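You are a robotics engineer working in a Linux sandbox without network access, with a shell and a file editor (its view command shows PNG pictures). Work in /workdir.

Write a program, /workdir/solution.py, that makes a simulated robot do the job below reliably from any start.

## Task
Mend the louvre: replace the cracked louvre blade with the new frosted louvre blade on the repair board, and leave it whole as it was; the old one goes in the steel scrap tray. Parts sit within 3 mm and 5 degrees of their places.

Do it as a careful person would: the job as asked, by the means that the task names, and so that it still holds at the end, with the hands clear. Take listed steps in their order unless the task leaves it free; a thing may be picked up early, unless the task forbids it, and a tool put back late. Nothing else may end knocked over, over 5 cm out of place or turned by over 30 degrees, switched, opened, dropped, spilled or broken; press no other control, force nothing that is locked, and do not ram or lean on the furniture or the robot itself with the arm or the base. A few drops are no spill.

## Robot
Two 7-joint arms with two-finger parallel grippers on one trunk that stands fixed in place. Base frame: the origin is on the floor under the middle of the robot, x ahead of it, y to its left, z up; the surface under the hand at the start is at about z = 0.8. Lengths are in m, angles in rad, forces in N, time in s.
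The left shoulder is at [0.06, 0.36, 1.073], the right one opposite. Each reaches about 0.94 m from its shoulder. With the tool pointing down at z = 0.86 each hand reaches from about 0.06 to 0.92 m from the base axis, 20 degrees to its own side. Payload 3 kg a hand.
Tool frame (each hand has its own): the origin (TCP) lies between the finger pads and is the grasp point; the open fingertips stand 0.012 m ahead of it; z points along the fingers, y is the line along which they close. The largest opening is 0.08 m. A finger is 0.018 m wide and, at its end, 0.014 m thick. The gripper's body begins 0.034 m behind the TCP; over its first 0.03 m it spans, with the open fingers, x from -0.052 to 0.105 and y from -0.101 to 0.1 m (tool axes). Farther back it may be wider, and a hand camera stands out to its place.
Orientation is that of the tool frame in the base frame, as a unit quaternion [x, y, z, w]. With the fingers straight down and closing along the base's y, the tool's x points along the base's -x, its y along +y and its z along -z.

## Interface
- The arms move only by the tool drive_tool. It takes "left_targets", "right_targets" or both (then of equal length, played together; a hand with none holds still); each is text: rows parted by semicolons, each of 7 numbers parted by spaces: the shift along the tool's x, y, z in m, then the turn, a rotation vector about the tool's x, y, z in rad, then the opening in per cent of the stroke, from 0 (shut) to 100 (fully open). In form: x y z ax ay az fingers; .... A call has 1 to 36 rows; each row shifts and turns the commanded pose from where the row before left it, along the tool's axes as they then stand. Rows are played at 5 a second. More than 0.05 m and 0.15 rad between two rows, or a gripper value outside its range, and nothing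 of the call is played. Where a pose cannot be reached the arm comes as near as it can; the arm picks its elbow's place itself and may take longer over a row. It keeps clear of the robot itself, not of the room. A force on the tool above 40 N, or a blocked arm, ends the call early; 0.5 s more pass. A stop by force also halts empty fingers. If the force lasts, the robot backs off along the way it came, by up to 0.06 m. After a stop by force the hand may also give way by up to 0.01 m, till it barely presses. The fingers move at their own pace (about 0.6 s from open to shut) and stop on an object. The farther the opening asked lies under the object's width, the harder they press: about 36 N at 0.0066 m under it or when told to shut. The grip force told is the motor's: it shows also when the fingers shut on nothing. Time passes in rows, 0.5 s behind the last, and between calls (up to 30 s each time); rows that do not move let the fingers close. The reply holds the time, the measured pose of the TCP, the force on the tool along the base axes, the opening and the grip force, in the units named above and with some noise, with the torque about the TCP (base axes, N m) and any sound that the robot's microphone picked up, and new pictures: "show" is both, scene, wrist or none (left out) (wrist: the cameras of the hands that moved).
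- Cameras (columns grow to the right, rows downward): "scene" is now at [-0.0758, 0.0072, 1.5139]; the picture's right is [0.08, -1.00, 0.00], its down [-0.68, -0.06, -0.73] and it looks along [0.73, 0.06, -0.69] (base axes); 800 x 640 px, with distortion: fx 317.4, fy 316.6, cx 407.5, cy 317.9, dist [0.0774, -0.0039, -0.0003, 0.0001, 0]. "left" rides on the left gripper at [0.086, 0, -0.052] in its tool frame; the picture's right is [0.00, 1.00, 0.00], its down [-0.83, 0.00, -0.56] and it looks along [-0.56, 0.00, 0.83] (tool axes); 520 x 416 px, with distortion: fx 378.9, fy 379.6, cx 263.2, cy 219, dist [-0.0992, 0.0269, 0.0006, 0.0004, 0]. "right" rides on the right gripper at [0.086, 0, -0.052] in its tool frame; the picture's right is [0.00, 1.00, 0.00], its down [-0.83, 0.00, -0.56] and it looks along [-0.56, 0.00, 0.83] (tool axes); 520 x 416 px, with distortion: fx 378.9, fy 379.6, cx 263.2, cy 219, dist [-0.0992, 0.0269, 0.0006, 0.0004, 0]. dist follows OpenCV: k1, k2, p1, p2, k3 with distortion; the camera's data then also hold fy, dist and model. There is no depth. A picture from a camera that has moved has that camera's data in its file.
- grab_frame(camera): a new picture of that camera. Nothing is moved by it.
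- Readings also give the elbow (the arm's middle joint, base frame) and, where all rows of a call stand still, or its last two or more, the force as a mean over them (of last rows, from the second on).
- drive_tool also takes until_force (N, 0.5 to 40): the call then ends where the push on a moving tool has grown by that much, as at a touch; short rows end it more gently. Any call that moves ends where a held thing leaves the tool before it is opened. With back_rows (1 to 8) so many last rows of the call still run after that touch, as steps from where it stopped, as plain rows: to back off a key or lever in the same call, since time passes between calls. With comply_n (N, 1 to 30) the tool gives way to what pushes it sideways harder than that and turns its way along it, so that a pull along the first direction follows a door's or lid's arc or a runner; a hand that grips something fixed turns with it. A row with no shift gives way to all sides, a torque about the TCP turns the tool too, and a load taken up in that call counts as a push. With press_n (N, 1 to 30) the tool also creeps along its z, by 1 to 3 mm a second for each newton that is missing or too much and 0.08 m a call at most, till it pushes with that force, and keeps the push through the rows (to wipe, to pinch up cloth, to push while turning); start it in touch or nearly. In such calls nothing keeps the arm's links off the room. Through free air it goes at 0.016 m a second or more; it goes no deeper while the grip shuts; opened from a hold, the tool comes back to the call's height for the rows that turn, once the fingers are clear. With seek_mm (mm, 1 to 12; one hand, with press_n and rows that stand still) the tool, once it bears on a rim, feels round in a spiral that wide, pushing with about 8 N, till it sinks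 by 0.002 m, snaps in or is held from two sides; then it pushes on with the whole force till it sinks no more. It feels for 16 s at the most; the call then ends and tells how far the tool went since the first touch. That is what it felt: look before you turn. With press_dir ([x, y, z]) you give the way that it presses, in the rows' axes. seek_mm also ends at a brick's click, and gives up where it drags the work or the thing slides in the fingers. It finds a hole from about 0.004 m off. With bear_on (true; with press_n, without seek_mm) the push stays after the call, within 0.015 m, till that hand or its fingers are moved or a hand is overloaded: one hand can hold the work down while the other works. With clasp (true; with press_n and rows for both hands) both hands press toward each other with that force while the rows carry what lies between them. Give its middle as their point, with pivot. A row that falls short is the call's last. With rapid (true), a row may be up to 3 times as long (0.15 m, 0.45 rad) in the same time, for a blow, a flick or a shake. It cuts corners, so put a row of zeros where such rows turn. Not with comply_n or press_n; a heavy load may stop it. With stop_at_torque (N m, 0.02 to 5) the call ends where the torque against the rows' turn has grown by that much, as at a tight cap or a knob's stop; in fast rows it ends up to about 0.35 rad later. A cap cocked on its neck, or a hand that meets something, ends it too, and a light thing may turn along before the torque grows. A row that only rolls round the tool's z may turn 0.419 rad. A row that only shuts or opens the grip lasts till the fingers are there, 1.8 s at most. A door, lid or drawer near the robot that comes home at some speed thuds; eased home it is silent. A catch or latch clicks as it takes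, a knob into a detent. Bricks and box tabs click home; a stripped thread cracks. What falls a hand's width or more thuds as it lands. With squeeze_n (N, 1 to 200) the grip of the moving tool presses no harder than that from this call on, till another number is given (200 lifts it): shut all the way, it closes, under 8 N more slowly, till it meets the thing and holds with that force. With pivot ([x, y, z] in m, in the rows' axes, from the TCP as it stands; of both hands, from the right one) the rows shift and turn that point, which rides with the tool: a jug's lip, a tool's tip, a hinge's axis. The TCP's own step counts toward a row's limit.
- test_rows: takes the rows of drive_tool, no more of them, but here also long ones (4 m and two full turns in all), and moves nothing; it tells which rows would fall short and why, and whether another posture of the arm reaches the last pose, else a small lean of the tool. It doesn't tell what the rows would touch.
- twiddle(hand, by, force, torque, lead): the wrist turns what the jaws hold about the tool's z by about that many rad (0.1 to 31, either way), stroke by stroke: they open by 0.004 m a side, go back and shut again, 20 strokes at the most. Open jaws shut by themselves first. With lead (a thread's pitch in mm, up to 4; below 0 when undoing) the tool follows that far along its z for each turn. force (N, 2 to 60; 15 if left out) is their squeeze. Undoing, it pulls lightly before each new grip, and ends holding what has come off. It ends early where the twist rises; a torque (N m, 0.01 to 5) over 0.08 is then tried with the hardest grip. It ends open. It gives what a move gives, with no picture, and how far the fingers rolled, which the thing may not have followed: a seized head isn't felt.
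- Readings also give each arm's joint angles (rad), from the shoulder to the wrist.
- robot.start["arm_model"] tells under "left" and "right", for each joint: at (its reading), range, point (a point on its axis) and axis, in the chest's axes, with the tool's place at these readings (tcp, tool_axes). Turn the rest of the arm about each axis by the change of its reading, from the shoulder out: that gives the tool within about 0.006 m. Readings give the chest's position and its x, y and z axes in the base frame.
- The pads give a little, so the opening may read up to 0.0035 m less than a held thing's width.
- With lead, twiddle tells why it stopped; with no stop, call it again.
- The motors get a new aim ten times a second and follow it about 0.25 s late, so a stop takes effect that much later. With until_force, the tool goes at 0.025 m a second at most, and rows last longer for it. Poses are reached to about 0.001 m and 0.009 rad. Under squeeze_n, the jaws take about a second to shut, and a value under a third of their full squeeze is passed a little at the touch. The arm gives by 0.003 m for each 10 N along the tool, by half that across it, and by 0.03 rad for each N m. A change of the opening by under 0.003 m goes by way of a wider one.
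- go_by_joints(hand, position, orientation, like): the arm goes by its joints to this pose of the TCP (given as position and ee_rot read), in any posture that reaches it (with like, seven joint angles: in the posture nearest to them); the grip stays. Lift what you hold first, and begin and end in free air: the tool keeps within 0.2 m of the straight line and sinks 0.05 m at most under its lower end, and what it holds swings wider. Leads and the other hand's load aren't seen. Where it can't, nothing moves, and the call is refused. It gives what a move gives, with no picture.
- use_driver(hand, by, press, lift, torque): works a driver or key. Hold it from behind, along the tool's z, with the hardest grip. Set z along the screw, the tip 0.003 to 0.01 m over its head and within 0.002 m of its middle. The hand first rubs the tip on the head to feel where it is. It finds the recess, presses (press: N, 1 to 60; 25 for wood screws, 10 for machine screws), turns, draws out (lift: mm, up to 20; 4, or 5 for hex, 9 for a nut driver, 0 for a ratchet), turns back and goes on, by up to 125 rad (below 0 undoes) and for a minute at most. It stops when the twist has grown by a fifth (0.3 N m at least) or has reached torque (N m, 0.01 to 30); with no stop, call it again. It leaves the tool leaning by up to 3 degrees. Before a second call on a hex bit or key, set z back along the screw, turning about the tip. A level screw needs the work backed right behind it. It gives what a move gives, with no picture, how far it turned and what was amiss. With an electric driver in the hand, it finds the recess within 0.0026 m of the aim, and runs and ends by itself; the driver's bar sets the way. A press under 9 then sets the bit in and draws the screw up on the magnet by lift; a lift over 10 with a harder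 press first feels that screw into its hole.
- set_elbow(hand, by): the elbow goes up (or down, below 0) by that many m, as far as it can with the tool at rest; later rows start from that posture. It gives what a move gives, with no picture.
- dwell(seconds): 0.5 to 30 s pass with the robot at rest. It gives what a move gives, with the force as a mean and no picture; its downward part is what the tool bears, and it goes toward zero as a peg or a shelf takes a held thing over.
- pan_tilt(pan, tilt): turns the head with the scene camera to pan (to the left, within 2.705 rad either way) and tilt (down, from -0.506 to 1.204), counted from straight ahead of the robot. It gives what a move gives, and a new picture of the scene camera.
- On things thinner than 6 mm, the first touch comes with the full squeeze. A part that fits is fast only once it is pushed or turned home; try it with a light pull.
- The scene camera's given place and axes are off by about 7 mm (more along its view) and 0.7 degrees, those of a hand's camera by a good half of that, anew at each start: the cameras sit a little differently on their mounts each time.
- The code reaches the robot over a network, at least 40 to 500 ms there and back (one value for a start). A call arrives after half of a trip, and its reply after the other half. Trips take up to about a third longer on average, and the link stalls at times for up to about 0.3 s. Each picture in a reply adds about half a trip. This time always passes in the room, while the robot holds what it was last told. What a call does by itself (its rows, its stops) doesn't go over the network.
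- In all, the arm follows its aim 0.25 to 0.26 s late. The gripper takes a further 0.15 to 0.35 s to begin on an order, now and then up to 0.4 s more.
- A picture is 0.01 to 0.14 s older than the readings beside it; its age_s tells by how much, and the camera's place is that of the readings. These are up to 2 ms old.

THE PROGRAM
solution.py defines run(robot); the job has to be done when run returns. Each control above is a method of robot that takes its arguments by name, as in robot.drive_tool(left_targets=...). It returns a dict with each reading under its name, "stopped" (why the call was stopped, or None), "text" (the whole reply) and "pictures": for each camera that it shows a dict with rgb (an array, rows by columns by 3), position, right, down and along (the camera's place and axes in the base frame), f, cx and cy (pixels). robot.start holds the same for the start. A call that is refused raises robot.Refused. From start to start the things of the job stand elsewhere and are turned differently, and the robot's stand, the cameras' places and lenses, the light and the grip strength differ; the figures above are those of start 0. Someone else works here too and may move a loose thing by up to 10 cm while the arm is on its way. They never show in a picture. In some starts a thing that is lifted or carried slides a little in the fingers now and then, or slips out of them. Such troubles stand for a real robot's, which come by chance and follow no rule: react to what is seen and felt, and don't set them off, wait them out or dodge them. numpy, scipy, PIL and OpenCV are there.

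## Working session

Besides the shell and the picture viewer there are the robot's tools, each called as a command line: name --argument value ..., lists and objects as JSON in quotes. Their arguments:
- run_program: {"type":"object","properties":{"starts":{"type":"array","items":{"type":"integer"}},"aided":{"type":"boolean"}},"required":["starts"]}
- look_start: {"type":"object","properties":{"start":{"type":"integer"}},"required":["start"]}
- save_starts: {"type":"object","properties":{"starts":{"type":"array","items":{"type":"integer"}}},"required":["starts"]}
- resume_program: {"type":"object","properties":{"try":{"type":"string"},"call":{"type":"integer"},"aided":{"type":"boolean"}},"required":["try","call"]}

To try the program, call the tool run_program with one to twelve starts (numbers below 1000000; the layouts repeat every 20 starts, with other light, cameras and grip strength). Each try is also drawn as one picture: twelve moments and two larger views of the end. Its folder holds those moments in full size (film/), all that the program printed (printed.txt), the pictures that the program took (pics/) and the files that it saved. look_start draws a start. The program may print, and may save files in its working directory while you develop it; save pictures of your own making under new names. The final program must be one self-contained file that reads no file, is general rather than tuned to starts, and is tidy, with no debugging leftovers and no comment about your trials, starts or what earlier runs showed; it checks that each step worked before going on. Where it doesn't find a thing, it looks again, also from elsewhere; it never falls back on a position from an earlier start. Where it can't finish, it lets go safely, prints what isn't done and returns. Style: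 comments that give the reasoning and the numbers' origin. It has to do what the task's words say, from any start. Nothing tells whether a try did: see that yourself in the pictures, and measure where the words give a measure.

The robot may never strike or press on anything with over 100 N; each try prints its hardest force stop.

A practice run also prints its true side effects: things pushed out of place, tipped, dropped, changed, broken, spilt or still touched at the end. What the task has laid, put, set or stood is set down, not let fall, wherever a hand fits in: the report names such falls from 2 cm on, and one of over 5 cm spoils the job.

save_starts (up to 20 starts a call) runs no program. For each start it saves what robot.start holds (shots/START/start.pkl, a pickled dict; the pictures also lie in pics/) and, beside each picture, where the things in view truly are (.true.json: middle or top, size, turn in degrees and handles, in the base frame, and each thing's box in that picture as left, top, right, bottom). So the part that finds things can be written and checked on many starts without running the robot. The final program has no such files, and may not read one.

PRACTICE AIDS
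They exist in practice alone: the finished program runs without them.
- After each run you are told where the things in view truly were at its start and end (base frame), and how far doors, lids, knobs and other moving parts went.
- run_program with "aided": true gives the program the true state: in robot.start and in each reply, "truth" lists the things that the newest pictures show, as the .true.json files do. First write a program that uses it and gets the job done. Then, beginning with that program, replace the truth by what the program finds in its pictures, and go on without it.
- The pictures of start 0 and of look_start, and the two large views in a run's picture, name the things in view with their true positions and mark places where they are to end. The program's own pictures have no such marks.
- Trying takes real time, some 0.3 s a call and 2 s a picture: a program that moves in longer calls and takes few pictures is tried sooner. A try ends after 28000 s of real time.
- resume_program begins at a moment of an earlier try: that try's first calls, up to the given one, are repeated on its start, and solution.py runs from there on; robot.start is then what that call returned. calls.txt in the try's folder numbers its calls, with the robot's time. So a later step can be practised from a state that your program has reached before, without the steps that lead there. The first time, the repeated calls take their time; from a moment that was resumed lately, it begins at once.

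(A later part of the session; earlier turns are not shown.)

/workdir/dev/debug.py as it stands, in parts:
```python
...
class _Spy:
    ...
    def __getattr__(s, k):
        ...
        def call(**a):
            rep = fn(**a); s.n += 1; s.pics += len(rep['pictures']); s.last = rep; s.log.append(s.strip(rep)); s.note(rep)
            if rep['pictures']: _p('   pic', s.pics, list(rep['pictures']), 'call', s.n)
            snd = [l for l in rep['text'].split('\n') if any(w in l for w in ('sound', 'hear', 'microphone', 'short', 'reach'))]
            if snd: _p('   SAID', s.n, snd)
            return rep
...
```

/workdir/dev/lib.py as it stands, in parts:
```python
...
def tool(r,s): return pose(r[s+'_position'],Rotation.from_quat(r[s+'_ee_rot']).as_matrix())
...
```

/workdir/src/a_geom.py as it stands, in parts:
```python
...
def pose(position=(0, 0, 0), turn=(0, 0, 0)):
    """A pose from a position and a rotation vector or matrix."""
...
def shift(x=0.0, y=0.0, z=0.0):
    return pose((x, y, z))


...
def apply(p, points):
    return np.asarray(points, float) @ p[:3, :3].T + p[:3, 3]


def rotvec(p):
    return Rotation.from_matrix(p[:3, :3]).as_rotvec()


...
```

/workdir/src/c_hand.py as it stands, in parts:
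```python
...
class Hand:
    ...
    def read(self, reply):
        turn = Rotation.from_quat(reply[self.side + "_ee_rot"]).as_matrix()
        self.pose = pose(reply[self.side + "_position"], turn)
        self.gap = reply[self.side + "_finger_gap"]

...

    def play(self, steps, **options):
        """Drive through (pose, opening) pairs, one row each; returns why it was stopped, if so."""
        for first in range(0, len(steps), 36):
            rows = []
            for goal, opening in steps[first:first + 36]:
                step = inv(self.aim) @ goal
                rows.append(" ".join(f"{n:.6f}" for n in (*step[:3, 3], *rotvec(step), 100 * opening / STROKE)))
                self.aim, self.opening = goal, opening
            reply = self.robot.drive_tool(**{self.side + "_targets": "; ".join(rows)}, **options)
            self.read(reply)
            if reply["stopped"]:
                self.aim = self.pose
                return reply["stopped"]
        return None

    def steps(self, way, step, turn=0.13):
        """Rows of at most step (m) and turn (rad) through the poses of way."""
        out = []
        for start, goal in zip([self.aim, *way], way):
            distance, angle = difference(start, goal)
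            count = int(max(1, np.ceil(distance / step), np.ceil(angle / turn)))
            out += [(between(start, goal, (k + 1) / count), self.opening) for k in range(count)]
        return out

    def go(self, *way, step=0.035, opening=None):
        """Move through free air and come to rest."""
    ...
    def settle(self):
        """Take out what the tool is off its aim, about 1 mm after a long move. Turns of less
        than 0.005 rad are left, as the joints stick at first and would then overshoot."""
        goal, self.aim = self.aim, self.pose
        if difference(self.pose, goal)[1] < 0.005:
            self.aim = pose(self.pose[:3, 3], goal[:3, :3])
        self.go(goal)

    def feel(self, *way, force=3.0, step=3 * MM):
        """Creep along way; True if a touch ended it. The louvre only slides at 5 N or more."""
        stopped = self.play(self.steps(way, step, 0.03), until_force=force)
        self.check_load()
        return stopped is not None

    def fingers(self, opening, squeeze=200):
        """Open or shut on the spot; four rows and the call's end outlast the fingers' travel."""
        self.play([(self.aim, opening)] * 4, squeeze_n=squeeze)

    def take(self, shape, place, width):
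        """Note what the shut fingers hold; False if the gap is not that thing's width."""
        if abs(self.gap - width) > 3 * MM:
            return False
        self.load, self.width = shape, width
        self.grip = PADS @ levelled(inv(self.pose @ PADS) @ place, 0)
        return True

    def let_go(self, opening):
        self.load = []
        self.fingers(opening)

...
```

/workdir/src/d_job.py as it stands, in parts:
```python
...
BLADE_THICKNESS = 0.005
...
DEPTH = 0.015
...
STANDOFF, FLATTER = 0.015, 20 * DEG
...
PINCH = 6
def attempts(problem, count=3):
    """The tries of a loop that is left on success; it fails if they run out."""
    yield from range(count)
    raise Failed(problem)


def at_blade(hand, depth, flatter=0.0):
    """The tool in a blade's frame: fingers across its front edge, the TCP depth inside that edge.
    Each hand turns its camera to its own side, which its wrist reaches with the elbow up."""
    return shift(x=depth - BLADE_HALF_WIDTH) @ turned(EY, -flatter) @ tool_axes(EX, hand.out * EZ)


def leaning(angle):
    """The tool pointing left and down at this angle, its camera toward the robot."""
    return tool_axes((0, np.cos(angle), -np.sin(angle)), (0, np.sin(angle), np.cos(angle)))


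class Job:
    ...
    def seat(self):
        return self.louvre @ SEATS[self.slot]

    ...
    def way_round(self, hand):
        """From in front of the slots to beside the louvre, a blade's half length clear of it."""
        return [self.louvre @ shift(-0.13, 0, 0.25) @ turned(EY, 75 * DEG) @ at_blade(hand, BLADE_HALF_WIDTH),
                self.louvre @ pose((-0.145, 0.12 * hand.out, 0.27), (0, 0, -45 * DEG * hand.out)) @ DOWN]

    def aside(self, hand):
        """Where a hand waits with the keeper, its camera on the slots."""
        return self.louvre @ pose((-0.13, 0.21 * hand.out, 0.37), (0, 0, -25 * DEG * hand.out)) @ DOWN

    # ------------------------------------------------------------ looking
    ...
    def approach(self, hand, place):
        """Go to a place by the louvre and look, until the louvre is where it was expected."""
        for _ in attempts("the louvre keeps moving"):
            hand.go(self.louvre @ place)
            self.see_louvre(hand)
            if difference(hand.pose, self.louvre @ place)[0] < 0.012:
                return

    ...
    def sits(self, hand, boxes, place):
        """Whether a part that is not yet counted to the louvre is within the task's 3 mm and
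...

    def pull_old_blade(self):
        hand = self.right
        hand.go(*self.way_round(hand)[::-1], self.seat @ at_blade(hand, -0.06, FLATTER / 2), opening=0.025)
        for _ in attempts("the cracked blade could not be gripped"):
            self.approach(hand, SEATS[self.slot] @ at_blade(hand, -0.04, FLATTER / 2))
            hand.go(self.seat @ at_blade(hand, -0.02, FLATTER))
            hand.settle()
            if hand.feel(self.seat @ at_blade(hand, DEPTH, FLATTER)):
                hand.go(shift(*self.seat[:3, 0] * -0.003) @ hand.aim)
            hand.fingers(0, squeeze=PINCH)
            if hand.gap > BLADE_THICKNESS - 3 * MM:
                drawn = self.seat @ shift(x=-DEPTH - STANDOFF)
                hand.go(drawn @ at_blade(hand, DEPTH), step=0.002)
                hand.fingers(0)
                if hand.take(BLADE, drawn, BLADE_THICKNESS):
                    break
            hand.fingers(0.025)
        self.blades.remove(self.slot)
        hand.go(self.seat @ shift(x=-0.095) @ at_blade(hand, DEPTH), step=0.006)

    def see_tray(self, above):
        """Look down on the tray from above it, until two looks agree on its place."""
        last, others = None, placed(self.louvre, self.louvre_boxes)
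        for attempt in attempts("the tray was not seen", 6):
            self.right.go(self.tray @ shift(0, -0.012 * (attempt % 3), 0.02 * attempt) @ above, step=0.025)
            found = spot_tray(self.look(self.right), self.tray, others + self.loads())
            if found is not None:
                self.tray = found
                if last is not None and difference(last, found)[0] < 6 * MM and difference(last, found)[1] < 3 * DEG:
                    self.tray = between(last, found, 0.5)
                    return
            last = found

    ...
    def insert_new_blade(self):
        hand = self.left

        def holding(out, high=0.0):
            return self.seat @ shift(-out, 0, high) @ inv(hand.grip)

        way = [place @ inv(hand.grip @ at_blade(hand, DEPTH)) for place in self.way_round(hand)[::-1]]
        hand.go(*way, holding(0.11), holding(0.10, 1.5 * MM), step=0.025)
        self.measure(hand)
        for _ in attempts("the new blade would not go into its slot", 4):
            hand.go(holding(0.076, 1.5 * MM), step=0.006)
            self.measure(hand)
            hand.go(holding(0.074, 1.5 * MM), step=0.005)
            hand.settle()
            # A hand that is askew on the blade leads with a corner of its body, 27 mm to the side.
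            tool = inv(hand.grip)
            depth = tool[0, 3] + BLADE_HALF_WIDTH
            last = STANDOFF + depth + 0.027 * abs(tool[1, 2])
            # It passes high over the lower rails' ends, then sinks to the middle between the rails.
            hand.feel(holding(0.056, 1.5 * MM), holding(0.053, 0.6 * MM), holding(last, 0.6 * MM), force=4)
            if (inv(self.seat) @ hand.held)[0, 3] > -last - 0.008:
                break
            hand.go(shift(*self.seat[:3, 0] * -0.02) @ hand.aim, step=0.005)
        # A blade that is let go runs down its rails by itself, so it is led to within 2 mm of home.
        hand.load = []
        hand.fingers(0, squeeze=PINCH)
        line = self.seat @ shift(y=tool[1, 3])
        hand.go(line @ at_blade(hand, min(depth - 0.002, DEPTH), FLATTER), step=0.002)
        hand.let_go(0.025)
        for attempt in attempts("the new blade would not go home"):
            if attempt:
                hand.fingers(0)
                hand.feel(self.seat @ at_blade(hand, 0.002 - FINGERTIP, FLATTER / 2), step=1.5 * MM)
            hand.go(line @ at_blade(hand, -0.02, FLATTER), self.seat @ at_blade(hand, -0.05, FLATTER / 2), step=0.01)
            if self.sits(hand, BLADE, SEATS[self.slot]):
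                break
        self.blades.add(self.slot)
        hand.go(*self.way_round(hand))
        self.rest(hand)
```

resume_program --try "015_start57" --call 123

```text
start 57: the program ran to its end; ended at 285 s after 6 calls; force stops 0; side effects: vent blade1 is still touched; vent keeper is still touched; picture: runs/016_start57/film.png
truly, at the start (base frame, m): louvre frame middle [0.568, 0.192, 0.933], turned -107.0 degrees; frosted louvre blade middle [0.568, 0.192, 0.874], turned -107.0 degrees; frosted louvre blade middle [0.601, 0.354, 0.857], turned -3.0 degrees; frosted louvre blade middle [0.568, 0.192, 0.986], turned -107.0 degrees; red keeper bar middle [0.53, 0.138, 0.956], turned -107.0 degrees; cracked louvre blade middle [0.568, 0.192, 0.93], turned -107.0 degrees; steel scrap tray top [0.581, -0.066, 0.813], turned -93.0 degrees; top square of the stack middle [0.825, 0.366, 0.973], turned -89.0 degrees; stacked glass square middle [0.827, 0.365, 0.968], turned -90.0 degrees; stacked glass square middle [0.824, 0.367, 0.963], turned -90.0 degrees; stacked glass square middle [0.824, 0.366, 0.958], turned -90.0 degrees; stacked glass square middle [0.824, 0.364, 0.953], turned -89.0 degrees; stacked glass square middle [0.824, 0.365, 0.948], turned -89.0 degrees; stacked glass square middle [0.824, 0.366, 0.943], turned -89.0 degrees; stacked glass square middle [0.822, 0.365, 0.938], turned -89.0 degrees; stacked glass square middle [0.823, 0.366, 0.933], turned -89.0 degrees
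truly, at the end (base frame, m): louvre frame middle [0.568, 0.192, 0.933], turned -107.0 degrees; frosted louvre blade middle [0.568, 0.192, 0.874], turned -107.0 degrees; frosted louvre blade middle [0.545, 0.2, 0.947], turned -106.0 degrees; frosted louvre blade middle [0.568, 0.192, 0.986], turned -107.0 degrees; red keeper bar middle [0.402, 0.031, 1.088], turned -82.0 degrees; cracked louvre blade middle [0.578, -0.051, 0.815], turned 177.0 degrees; steel scrap tray top [0.581, -0.065, 0.813], turned -93.0 degrees; repair board middle [0.591, 0.139, 0.819], turned -93.0 degrees; stacked glass square middle [0.822, 0.365, 0.938], turned -89.0 degrees; stacked glass square middle [0.824, 0.364, 0.953], turned -89.0 degrees; stacked glass square middle [0.822, 0.365, 0.923], turned -89.0 degrees; stacked glass square middle [0.823, 0.366, 0.933], turned -89.0 degrees; stacked glass square middle [0.824, 0.365, 0.948], turned -89.0 degrees; stacked glass square middle [0.824, 0.367, 0.963], turned -90.0 degrees; stacked glass square middle [0.824, 0.366, 0.958], turned -90.0 degrees; stacked glass square middle [0.821, 0.366, 0.919], turned -88.0 degrees
{'stopped': None, 'text': 'left hand would fall short: row 4, 5 (row 4: joint 5 at its end (1 is at the shoulder); short by 0.008 m and 0.087 rad; no clear posture reaches the last pose from here; it does with the tool turned by [0.07, 0.244, 0.0] rad about the base axes)', 'left hand would fall short': 'row 4, 5 (row 4: joint 5 at its end (1 is at the shoulder); short by 0.008 m and 0.087 rad; no clear posture reaches the last pose from here; it does with the tool turned by [0.07, 0.244, 0.0] rad about the base axes)'}
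{'stopped': None, 'text': 'every row is in reach', 'every row is in reach': ''}
{'stopped': None, 'text': 'left hand would fall short: row 1 (row 1: joint 5 at its end (1 is at the shoulder); short by 0.014 m and 0.192 rad; no clear posture reaches the last pose from here; it does with the tool turned by [0.07, 0.244, 0.0] rad about the base axes)', 'left hand would fall short': 'row 1 (row 1: joint 5 at its end (1 is at the shoulder); short by 0.014 m and 0.192 rad; no clear posture reaches the last pose from here; it does with the tool turned by [0.07, 0.244, 0.0] rad about the base axes)'}
{'stopped': None, 'text': 'every row is in reach', 'every row is in reach': ''}
{'stopped': None, 'text': 'right hand would fall short: row 1, 2 (row 1: the arm is stretched; short by 0.006 m and 0.0 rad; no clear posture reaches the last pose from here)', 'right hand would fall short': 'row 1, 2 (row 1: the arm is stretched; short by 0.006 m and 0.0 rad; no clear posture reaches the last pose from here)'}
clock: 285.2
left_position: [0.5316, 0.2251, 0.9618]
left_ee_rot: [0.712, 0.53, 0.275, 0.369]
left_contact_force: [1.2, 0.1, -1.6]
left_mean force: [0.29, -0.01, -1.25]
left_ft_torque: [-0.03, -0.03, 0.04]
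left_finger_gap: 0.005
left_gripper_force: 5.4
left_joint angles: [1.621, -0.801, -1.539, 2.62, -2.506, 0.534, 0.234]
left_elbow: [0.1529, 0.5802, 1.2947]
right_position: [0.3832, 0.028, 1.1793]
right_ee_rot: [-0.069, 0.998, 0.002, 0.002]
right_contact_force: [-0.3, -0.4, -0.7]
right_mean force: [-0.13, -0.02, -0.53]
right_ft_torque: [0.01, 0.01, -0.01]
right_finger_gap: 0.0156
right_gripper_force: 28.3
right_joint angles: [0.592, -0.192, 0.262, 2.0, 0.051, 1.321, 0.698]
right_elbow: [0.0641, -0.3337, 1.3987]
chest position: [0.0002, -0.0001, 1.0729]
chest axes: [[1.0, 0.0, 0.0], [0.0, 1.0, 0.0], [0.0, 0.0, 1.0]]
head pan, tilt: [0.215, 0.74]
```

```bash
cd /workdir; cp -r src src_v4; python3 - <<'E'
import re
p='src/c_hand.py'; s=open(p).read()
old=s[s.index('    def play(self'):s.index('    def steps(self')]
new='''    def rows(self, steps):
        """(pose, opening) pairs as the rows that lead through them from the aim."""
        rows = []
        for start, (goal, opening) in zip([self.aim] + [goal for goal, _ in steps], steps):
            step = inv(start) @ goal
            rows.append(" ".join(f"{n:.6f}" for n in (*step[:3, 3], *rotvec(step), 100 * opening / STROKE)))
        return {self.side + "_targets": "; ".join(rows)}

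    def reaches(self, *way):
        return "fall short" not in self.robot.test_rows(**self.rows([(goal, self.opening) for goal in way]))["text"]

    def play(self, steps, **options):
        """Drive through (pose, opening) pairs, one row each; returns why it was stopped, if so."""
        for first in range(0, len(steps), 36):
            some = steps[first:first + 36]
            reply = self.robot.drive_tool(**self.rows(some), **options)
            self.read(reply)
            self.aim, self.opening = some[-1]
            if reply["stopped"]:
                self.aim = self.pose
                return reply["stopped"]
        return None

'''
s=s.replace(old,new); open(p,'w').write(s)

p='src/d_job.py'; s=open(p).read()
s=s.replace('''def leaning(angle):''','''def deepest(hand, seat, depth, least):
    """How deep, up to depth, the hand can reach over a seated blade's edge, and how much flatter it
    points there. Its wrist can't bend back enough where the fingers point away from the shoulder."""
    def flatter(deep):
        return FLATTER * (deep + STANDOFF) / (DEPTH + STANDOFF)

    for deep in np.arange(depth, least, -0.004):
        if hand.reaches(seat @ at_blade(hand, deep, flatter(deep) + 3 * DEG)):
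            return deep, flatter(deep)
    return least, flatter(least)


def leaning(angle):''')
s=s.replace('''    def aside(self, hand):
        """Where a hand waits with the keeper, its camera on the slots."""
        return self.louvre @ pose((-0.13, 0.21 * hand.out, 0.37), (0, 0, -25 * DEG * hand.out)) @ DOWN
''','''    def aside(self, hand, farther=0.0):
        """Where a hand waits with the keeper, turned so that its camera has the slots in view."""
        out = 0.21 + farther
        return self.louvre @ pose((-0.13, out * hand.out, 0.37), (0, 0, -hand.out * np.arctan(out / 0.45))) @ DOWN
''')
old=s[s.index('    def pull_old_blade'):s.index('    def see_tray')]
new='''    def pull_old_blade(self):
        hand = self.right
        hand.go(*self.way_round(hand)[::-1], self.seat @ at_blade(hand, -0.06), opening=0.025)
        for _ in attempts("the cracked blade could not be gripped"):
            self.approach(hand, SEATS[self.slot] @ at_blade(hand, -0.045))
            depth, flatter = deepest(hand, self.seat, DEPTH, -0.004)
            hand.go(self.seat @ at_blade(hand, -0.02, flatter), step=0.015)
            hand.settle()
            if hand.feel(self.seat @ at_blade(hand, depth, flatter)):
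                hand.go(shift(*self.seat[:3, 0] * -0.003) @ hand.aim)
            hand.fingers(0, squeeze=PINCH)
            if hand.gap > BLADE_THICKNESS - 3 * MM:
                drawn = self.seat @ shift(x=-depth - STANDOFF)
                hand.go(drawn @ at_blade(hand, depth), step=0.002)
                hand.fingers(0)
                if hand.take(BLADE, drawn, BLADE_THICKNESS):
                    break
            hand.fingers(0.025)
        self.blades.remove(self.slot)
        hand.go(self.seat @ shift(x=-0.095) @ at_blade(hand, depth), step=0.006)

'''
s=s.replace(old,new)
s=s.replace('''        way = [place @ inv(hand.grip @ at_blade(hand, DEPTH))''','''        # The wrist, 0.21 m behind the TCP, is off to the right if the blade was taken leaning.
        wrist = apply(inv(hand.grip), (0, 0, -0.21))
        self.right.go(self.aside(self.right, max(0, -wrist[1])), step=0.02)
        way = [place @ inv(hand.grip @ at_blade(hand, DEPTH))''')
old=s[s.index('        # A blade that is let go runs'):s.index('        self.blades.add')]
new='''        # A blade that is let go runs down its rails by itself, so it is led as near home as may be.
        hand.load = []
        hand.fingers(0, squeeze=PINCH)
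        line = self.seat @ shift(y=tool[1, 3])
        depth, flatter = deepest(hand, line, min(depth - 0.002, DEPTH), -STANDOFF)
        hand.go(line @ at_blade(hand, depth, flatter), step=0.002)
        hand.let_go(0.025)
        for attempt in attempts("the new blade would not go home"):
            if attempt:
                hand.fingers(0)
                hand.feel(self.seat @ at_blade(hand, 0.002 - FINGERTIP, FLATTER / 4), step=1.5 * MM)
            hand.go(line @ at_blade(hand, -0.02, flatter), self.seat @ at_blade(hand, -0.05), step=0.01)
            if self.sits(hand, BLADE, SEATS[self.slot]):
                break
'''
s=s.replace(old,new); open(p,'w').write(s)
E
sed -i "s/rep = fn(\*\*a); s.n += 1; s.pics += len(rep\['pictures'\]); s.last = rep;/rep = fn(**a); s.n += 1; rep.setdefault('pictures', {}); s.pics += len(rep['pictures']); s.last = rep;/" dev/debug.py; dev/build.sh
```

```text
1199 solution.py
```

run_program --starts '[47,54,55,57,52,56,59,61]' --aided true

```text
start 47: the program ran to its end; ended at 347 s after 153 calls; force stops 0; side effects: none; picture: runs/017_start47/film.png
truly, at the start (base frame, m): louvre frame middle [0.515, 0.058, 0.933], turned -100.0 degrees; frosted louvre blade middle [0.515, 0.058, 0.874], turned -100.0 degrees; frosted louvre blade middle [0.553, 0.245, 0.857], turned -1.0 degrees; frosted louvre blade middle [0.515, 0.058, 0.986], turned -100.0 degrees; red keeper bar middle [0.482, 0.001, 0.956], turned -100.0 degrees; cracked louvre blade middle [0.515, 0.058, 0.93], turned -100.0 degrees; steel scrap tray top [0.546, -0.175, 0.813], turned -91.0 degrees; top square of the stack middle [0.775, 0.315, 0.973], turned -89.0 degrees; stacked glass square middle [0.777, 0.315, 0.968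], turned -90.0 degrees; stacked glass square middle [0.774, 0.317, 0.963], turned -90.0 degrees; stacked glass square middle [0.774, 0.316, 0.958], turned -90.0 degrees; stacked glass square middle [0.774, 0.314, 0.953], turned -89.0 degrees; stacked glass square middle [0.774, 0.315, 0.948], turned -89.0 degrees; stacked glass square middle [0.774, 0.315, 0.943], turned -89.0 degrees; stacked glass square middle [0.772, 0.315, 0.938], turned -89.0 degrees; stacked glass square middle [0.773, 0.315, 0.933], turned -89.0 degrees
truly, at the end (base frame, m): louvre frame middle [0.515, 0.058, 0.933], turned -100.0 degrees; frosted louvre blade middle [0.515, 0.058, 0.874], turned -100.0 degrees; frosted louvre blade middle [0.515, 0.058, 0.93], turned -100.0 degrees; frosted louvre blade middle [0.515, 0.058, 0.986], turned -100.0 degrees; red keeper bar middle [0.482, 0.0, 0.955], turned -100.0 degrees; cracked louvre blade middle [0.541, -0.159, 0.815], turned 179.0 degrees; steel scrap tray top [0.546, -0.173, 0.813], turned -91.0 degrees; first square of the single glass strip middle [0.402, -0.347, 0.802], turned -91.0 degrees; second square of the single glass strip middle [0.511, -0.349, 0.802], turned -91.0 degrees; steel scrap tray middle [0.546, -0.173, 0.826], turned -91.0 degrees; single glass square middle [0.408, -0.517, 0.802], turned -83.0 degrees

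start 54: the program ran to its end; ended at 101 s after 36 calls; force stops 0; side effects: vent keeper is still touched; picture: runs/017_start54/film.png
truly, at the start (base frame, m): louvre frame middle [0.49, 0.032, 0.933], turned -65.0 degrees; frosted louvre blade middle [0.49, 0.032, 0.874], turned -65.0 degrees; frosted louvre blade middle [0.483, 0.223, 0.857], turned 2.0 degrees; frosted louvre blade middle [0.49, 0.032, 0.986], turned -65.0 degrees; red keeper bar middle [0.496, -0.034, 0.956], turned -65.0 degrees; cracked louvre blade middle [0.49, 0.032, 0.93], turned -65.0 degrees; steel scrap tray top [0.495, -0.197, 0.813], turned -88.0 degrees; top square of the stack middle [0.725, 0.265, 0.973], turned -89.0 degrees; stacked glass square middle [0.727, 0.265, 0.968], turned -90.0 degrees; stacked glass square middle [0.724, 0.267, 0.963], turned -90.0 degrees; stacked glass square middle [0.724, 0.266, 0.958], turned -90.0 degrees; stacked glass square middle [0.724, 0.264, 0.953], turned -89.0 degrees; stacked glass square middle [0.724, 0.265, 0.948], turned -89.0 degrees; stacked glass square middle [0.724, 0.265, 0.943], turned -89.0 degrees; stacked glass square middle [0.722, 0.265, 0.938], turned -89.0 degrees; stacked glass square middle [0.723, 0.265, 0.933], turned -89.0 degrees
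truly, at the end (base frame, m): louvre frame middle [0.49, 0.032, 0.933], turned -65.0 degrees; frosted louvre blade middle [0.49, 0.032, 0.874], turned -65.0 degrees; frosted louvre blade middle [0.483, 0.223, 0.857], turned 2.0 degrees; frosted louvre blade middle [0.49, 0.032, 0.986], turned -65.0 degrees; red keeper bar middle [0.305, 0.167, 1.09], turned -90.0 degrees; cracked louvre blade middle [0.49, 0.032, 0.93], turned -65.0 degrees; steel scrap tray top [0.495, -0.197, 0.813], turned -88.0 degrees; repair board middle [0.489, 0.008, 0.819], turned -88.0 degrees; steel scrap tray middle [0.495, -0.197, 0.826], turned -88.0 degrees; leaflet middle [0.787, -0.062, 0.933], turned -102.0 degrees; stacked glass square middle [0.724, 0.264, 0.953], turned -89.0 degrees; stacked glass square middle [0.722, 0.265, 0.938], turned -89.0 degrees; stacked glass square middle [0.724, 0.265, 0.948], turned -89.0 degrees; top square of the stack middle [0.725, 0.265, 0.973], turned -89.0 degrees; stacked glass square middle [0.724, 0.267, 0.963], turned -90.0 degrees; stacked glass square middle [0.724, 0.266, 0.958], turned -90.0 degrees
Not done: the right hand did not get where it was sent (out of reach)

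start 55: the program ran to its end; ended at 355 s after 166 calls; force stops 0; side effects: none; picture: runs/017_start55/film.png
truly, at the start (base frame, m): louvre frame middle [0.35, 0.097, 0.933], turned -78.0 degrees; frosted louvre blade middle [0.35, 0.098, 0.874], turned -78.0 degrees; frosted louvre blade middle [0.377, 0.29, 0.857], turned -2.0 degrees; frosted louvre blade middle [0.35, 0.098, 0.986], turned -78.0 degrees; red keeper bar middle [0.342, 0.032, 0.956], turned -78.0 degrees; cracked louvre blade middle [0.35, 0.098, 0.93], turned -78.0 degrees; steel scrap tray top [0.361, -0.129, 0.813], turned -92.0 degrees; top square of the stack middle [0.625, 0.366, 0.973], turned -89.0 degrees; stacked glass square middle [0.627, 0.365, 0.968], turned -90.0 degrees; stacked glass square middle [0.624, 0.367, 0.963], turned -90.0 degrees; stacked glass square middle [0.624, 0.366, 0.958], turned -90.0 degrees; stacked glass square middle [0.624, 0.364, 0.953], turned -89.0 degrees; stacked glass square middle [0.624, 0.365, 0.948], turned -89.0 degrees; stacked glass square middle [0.624, 0.366, 0.943], turned -89.0 degrees; stacked glass square middle [0.622, 0.365, 0.938], turned -89.0 degrees; stacked glass square middle [0.623, 0.366, 0.933], turned -89.0 degrees
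truly, at the end (base frame, m): louvre frame middle [0.35, 0.097, 0.933], turned -78.0 degrees; frosted louvre blade middle [0.35, 0.097, 0.874], turned -78.0 degrees; frosted louvre blade middle [0.351, 0.097, 0.93], turned -78.0 degrees; frosted louvre blade middle [0.35, 0.097, 0.986], turned -78.0 degrees; red keeper bar middle [0.341, 0.033, 0.956], turned -78.0 degrees; cracked louvre blade middle [0.358, -0.113, 0.815], turned 178.0 degrees; steel scrap tray top [0.361, -0.127, 0.813], turned -92.0 degrees; top square of the stack middle [0.625, 0.366, 0.973], turned -89.0 degrees; stacked glass square middle [0.627, 0.365, 0.968], turned -90.0 degrees; stacked glass square middle [0.624, 0.367, 0.963], turned -90.0 degrees; stacked glass square middle [0.624, 0.366, 0.958], turned -90.0 degrees; stacked glass square middle [0.624, 0.364, 0.953], turned -89.0 degrees; stacked glass square middle [0.624, 0.365, 0.948], turned -89.0 degrees; stacked glass square middle [0.624, 0.366, 0.943], turned -89.0 degrees; stacked glass square middle [0.622, 0.365, 0.938], turned -89.0 degrees; stacked glass square middle [0.623, 0.366, 0.933], turned -89.0 degrees

start 57: the program ran to its end; ended at 381 s after 173 calls; force stops 0; side effects: none; picture: runs/017_start57/film.png
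truly, at the start (base frame, m): louvre frame middle [0.568, 0.192, 0.933], turned -107.0 degrees; frosted louvre blade middle [0.568, 0.192, 0.874], turned -107.0 degrees; frosted louvre blade middle [0.601, 0.354, 0.857], turned -3.0 degrees; frosted louvre blade middle [0.568, 0.192, 0.986], turned -107.0 degrees; red keeper bar middle [0.53, 0.138, 0.956], turned -107.0 degrees; cracked louvre blade middle [0.568, 0.192, 0.93], turned -107.0 degrees; steel scrap tray top [0.581, -0.066, 0.813], turned -93.0 degrees; top square of the stack middle [0.825, 0.366, 0.973], turned -89.0 degrees; stacked glass square middle [0.827, 0.365, 0.968], turned -90.0 degrees; stacked glass square middle [0.824, 0.367, 0.963], turned -90.0 degrees; stacked glass square middle [0.824, 0.366, 0.958], turned -90.0 degrees; stacked glass square middle [0.824, 0.364, 0.953], turned -89.0 degrees; stacked glass square middle [0.824, 0.365, 0.948], turned -89.0 degrees; stacked glass square middle [0.824, 0.366, 0.943], turned -89.0 degrees; stacked glass square middle [0.822, 0.365, 0.938], turned -89.0 degrees; stacked glass square middle [0.823, 0.366, 0.933], turned -89.0 degrees
truly, at the end (base frame, m): louvre frame middle [0.568, 0.192, 0.933], turned -107.0 degrees; frosted louvre blade middle [0.568, 0.192, 0.874], turned -107.0 degrees; frosted louvre blade middle [0.568, 0.192, 0.93], turned -107.0 degrees; frosted louvre blade middle [0.568, 0.192, 0.986], turned -107.0 degrees; red keeper bar middle [0.529, 0.139, 0.956], turned -107.0 degrees; cracked louvre blade middle [0.578, -0.051, 0.815], turned 177.0 degrees; steel scrap tray top [0.581, -0.065, 0.813], turned -93.0 degrees; first square of the single glass strip middle [0.452, -0.297, 0.802], turned -91.0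 degrees; steel scrap tray middle [0.581, -0.065, 0.826], turned -93.0 degrees; second square of the single glass strip middle [0.561, -0.299, 0.802], turned -91.0 degrees

start 52: the program ran to its end; ended at 335 s after 170 calls; force stops 0; side effects: none; picture: runs/017_start52/film.png
truly, at the start (base frame, m): louvre frame middle [0.5, 0.039, 0.933], turned -103.0 degrees; frosted louvre blade middle [0.5, 0.039, 0.874], turned -103.0 degrees; frosted louvre blade middle [0.502, 0.207, 0.857], turned 0.0 degrees; frosted louvre blade middle [0.5, 0.039, 0.986], turned -103.0 degrees; red keeper bar middle [0.466, -0.017, 0.956], turned -103.0 degrees; cracked louvre blade middle [0.5, 0.039, 0.93], turned -103.0 degrees; steel scrap tray top [0.503, -0.213, 0.813], turned -90.0 degrees; top square of the stack middle [0.725, 0.265, 0.973], turned -89.0 degrees; stacked glass square middle [0.727, 0.265, 0.968], turned -90.0 degrees; stacked glass square middle [0.724, 0.267, 0.963], turned -90.0 degrees; stacked glass square middle [0.724, 0.266, 0.958], turned -90.0 degrees; stacked glass square middle [0.724, 0.264, 0.953], turned -89.0 degrees; stacked glass square middle [0.724, 0.265, 0.948], turned -89.0 degrees; stacked glass square middle [0.724, 0.265, 0.943], turned -89.0 degrees; stacked glass square middle [0.722, 0.265, 0.938], turned -89.0 degrees; stacked glass square middle [0.723, 0.265, 0.933], turned -89.0 degrees
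truly, at the end (base frame, m): louvre frame middle [0.5, 0.039, 0.933], turned -103.0 degrees; frosted louvre blade middle [0.5, 0.039, 0.874], turned -103.0 degrees; frosted louvre blade middle [0.5, 0.039, 0.93], turned -103.0 degrees; frosted louvre blade middle [0.5, 0.039, 0.986], turned -103.0 degrees; red keeper bar middle [0.465, -0.017, 0.956], turned -103.0 degrees; cracked louvre blade middle [0.502, -0.198, 0.815], turned -180.0 degrees; steel scrap tray top [0.503, -0.212, 0.813], turned -90.0 degrees; first square of the single glass strip middle [0.352, -0.397, 0.802], turned -91.0 degrees; second square of the single glass strip middle [0.461, -0.399, 0.802], turned -91.0 degrees; steel scrap tray middle [0.503, -0.212, 0.826], turned -90.0 degrees; top square of the stack middle [0.725, 0.265, 0.973], turned -89.0 degrees; stacked glass square middle [0.727, 0.265, 0.968], turned -90.0 degrees; stacked glass square middle [0.724, 0.267, 0.963], turned -90.0 degrees; stacked glass square middle [0.724, 0.266, 0.958], turned -90.0 degrees; stacked glass square middle [0.724, 0.264, 0.953], turned -89.0 degrees; stacked glass square middle [0.724, 0.265, 0.948], turned -89.0 degrees

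start 56: the program ran to its end; ended at 324 s after 162 calls; force stops 0; side effects: none; picture: runs/017_start56/film.png
truly, at the start (base frame, m): louvre frame middle [0.528, -0.044, 0.933], turned -101.0 degrees; frosted louvre blade middle [0.528, -0.044, 0.874], turned -101.0 degrees; frosted louvre blade middle [0.514, 0.17, 0.857], turned -7.0 degrees; frosted louvre blade middle [0.528, -0.044, 0.986], turned -101.0 degrees; red keeper bar middle [0.494, -0.1, 0.956], turned -101.0 degrees; cracked louvre blade middle [0.528, -0.044, 0.93], turned -101.0 degrees; steel scrap tray top [0.46, -0.246, 0.813], turned -97.0 degrees; top square of the stack middle [0.725, 0.215, 0.973], turned -89.0 degrees; stacked glass square middle [0.727, 0.215, 0.968], turned -90.0 degrees; stacked glass square middle [0.724, 0.217, 0.963], turned -90.0 degrees; stacked glass square middle [0.724, 0.216, 0.958], turned -90.0 degrees; stacked glass square middle [0.724, 0.214, 0.953], turned -89.0 degrees; stacked glass square middle [0.724, 0.215, 0.948], turned -89.0 degrees; stacked glass square middle [0.724, 0.215, 0.943], turned -89.0 degrees; stacked glass square middle [0.722, 0.215, 0.938], turned -89.0 degrees; stacked glass square middle [0.723, 0.215, 0.933], turned -89.0 degrees
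truly, at the end (base frame, m): louvre frame middle [0.528, -0.044, 0.933], turned -101.0 degrees; frosted louvre blade middle [0.528, -0.044, 0.874], turned -101.0 degrees; frosted louvre blade middle [0.528, -0.043, 0.93], turned -101.0 degrees; frosted louvre blade middle [0.528, -0.044, 0.986], turned -101.0 degrees; red keeper bar middle [0.494, -0.1, 0.956], turned -101.0 degrees; cracked louvre blade middle [0.456, -0.231, 0.815], turned 173.0 degrees; steel scrap tray top [0.46, -0.245, 0.813], turned -97.0 degrees; first square of the single glass strip middle [0.352, -0.447, 0.802], turned -91.0 degrees; second square of the single glass strip middle [0.461, -0.449, 0.802], turned -91.0 degrees; top square of the stack middle [0.725, 0.215, 0.973], turned -89.0 degrees; stacked glass square middle [0.727, 0.215, 0.968], turned -90.0 degrees; stacked glass square middle [0.724, 0.217, 0.963], turned -90.0 degrees; steel scrap tray middle [0.46, -0.245, 0.826], turned -97.0 degrees; stacked glass square middle [0.724, 0.216, 0.958], turned -90.0 degrees; stacked glass square middle [0.724, 0.214, 0.953], turned -89.0 degrees; stacked glass square middle [0.724, 0.215, 0.948], turned -89.0 degrees

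start 59: the program ran to its end; ended at 332 s after 161 calls; force stops 0; side effects: none; picture: runs/017_start59/film.png
truly, at the start (base frame, m): louvre frame middle [0.559, 0.05, 0.933], turned -84.0 degrees; frosted louvre blade middle [0.559, 0.05, 0.874], turned -84.0 degrees; frosted louvre blade middle [0.549, 0.232, 0.857], turned 0.0 degrees; frosted louvre blade middle [0.559, 0.05, 0.986], turned -84.0 degrees; red keeper bar middle [0.543, -0.014, 0.956], turned -84.0 degrees; cracked louvre blade middle [0.559, 0.05, 0.93], turned -84.0 degrees; steel scrap tray top [0.549, -0.188, 0.813], turned -90.0 degrees; top square of the stack middle [0.825, 0.315, 0.973], turned -89.0 degrees; stacked glass square middle [0.827, 0.315, 0.968], turned -90.0 degrees; stacked glass square middle [0.824, 0.317, 0.963], turned -90.0 degrees; stacked glass square middle [0.824, 0.316, 0.958], turned -90.0 degrees; stacked glass square middle [0.824, 0.314, 0.953], turned -89.0 degrees; stacked glass square middle [0.824, 0.315, 0.948], turned -89.0 degrees; stacked glass square middle [0.824, 0.315, 0.943], turned -89.0 degrees; stacked glass square middle [0.822, 0.315, 0.938], turned -89.0 degrees; stacked glass square middle [0.823, 0.315, 0.933], turned -89.0 degrees
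truly, at the end (base frame, m): louvre frame middle [0.559, 0.05, 0.933], turned -84.0 degrees; frosted louvre blade middle [0.559, 0.05, 0.874], turned -84.0 degrees; frosted louvre blade middle [0.559, 0.052, 0.93], turned -84.0 degrees; frosted louvre blade middle [0.559, 0.05, 0.986], turned -84.0 degrees; red keeper bar middle [0.544, -0.014, 0.955], turned -85.0 degrees; cracked louvre blade middle [0.546, -0.173, 0.815], turned -180.0 degrees; steel scrap tray top [0.55, -0.187, 0.813], turned -90.0 degrees; first square of the single glass strip middle [0.452, -0.347, 0.802], turned -91.0 degrees; steel scrap tray middle [0.55, -0.187, 0.826], turned -90.0 degrees; second square of the single glass strip middle [0.561, -0.349, 0.802], turned -91.0 degrees

start 61: the program ran to its end; ended at 341 s after 170 calls; force stops 0; side effects: none; picture: runs/017_start61/film.png
truly, at the start (base frame, m): louvre frame middle [0.476, -0.05, 0.933], turned -73.0 degrees; frosted louvre blade middle [0.476, -0.05, 0.874], turned -73.0 degrees; frosted louvre blade middle [0.448, 0.144, 0.857], turned 2.0 degrees; frosted louvre blade middle [0.476, -0.05, 0.986], turned -73.0 degrees; red keeper bar middle [0.474, -0.116, 0.956], turned -73.0 degrees; cracked louvre blade middle [0.476, -0.05, 0.93], turned -73.0 degrees; steel scrap tray top [0.465, -0.276, 0.813], turned -88.0 degrees; top square of the stack middle [0.675, 0.165, 0.973], turned -89.0 degrees; stacked glass square middle [0.677, 0.165, 0.968], turned -90.0 degrees; stacked glass square middle [0.674, 0.167, 0.963], turned -90.0 degrees; stacked glass square middle [0.674, 0.166, 0.958], turned -90.0 degrees; stacked glass square middle [0.674, 0.164, 0.953], turned -89.0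 degrees; stacked glass square middle [0.674, 0.165, 0.948], turned -89.0 degrees; stacked glass square middle [0.674, 0.165, 0.943], turned -89.0 degrees; stacked glass square middle [0.672, 0.165, 0.938], turned -89.0 degrees; stacked glass square middle [0.673, 0.165, 0.933], turned -89.0 degrees
truly, at the end (base frame, m): louvre frame middle [0.476, -0.05, 0.933], turned -73.0 degrees; frosted louvre blade middle [0.476, -0.05, 0.874], turned -73.0 degrees; frosted louvre blade middle [0.476, -0.052, 0.93], turned -73.0 degrees; frosted louvre blade middle [0.476, -0.05, 0.986], turned -73.0 degrees; red keeper bar middle [0.474, -0.116, 0.956], turned -73.0 degrees; cracked louvre blade middle [0.458, -0.262, 0.815], turned -178.0 degrees; steel scrap tray top [0.465, -0.275, 0.813], turned -88.0 degrees; top square of the stack middle [0.675, 0.165, 0.973], turned -89.0 degrees; stacked glass square middle [0.677, 0.165, 0.968], turned -90.0 degrees; stacked glass square middle [0.674, 0.167, 0.963], turned -90.0 degrees; stacked glass square middle [0.674, 0.166, 0.958], turned -90.0 degrees; stacked glass square middle [0.674, 0.164, 0.953], turned -89.0 degrees; stacked glass square middle [0.674, 0.165, 0.948], turned -89.0 degrees; stacked glass square middle [0.674, 0.165, 0.943], turned -89.0 degrees; stacked glass square middle [0.672, 0.165, 0.938], turned -89.0 degrees; second square of the single glass strip middle [0.411, -0.499, 0.802], turned -91.0 degrees
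```

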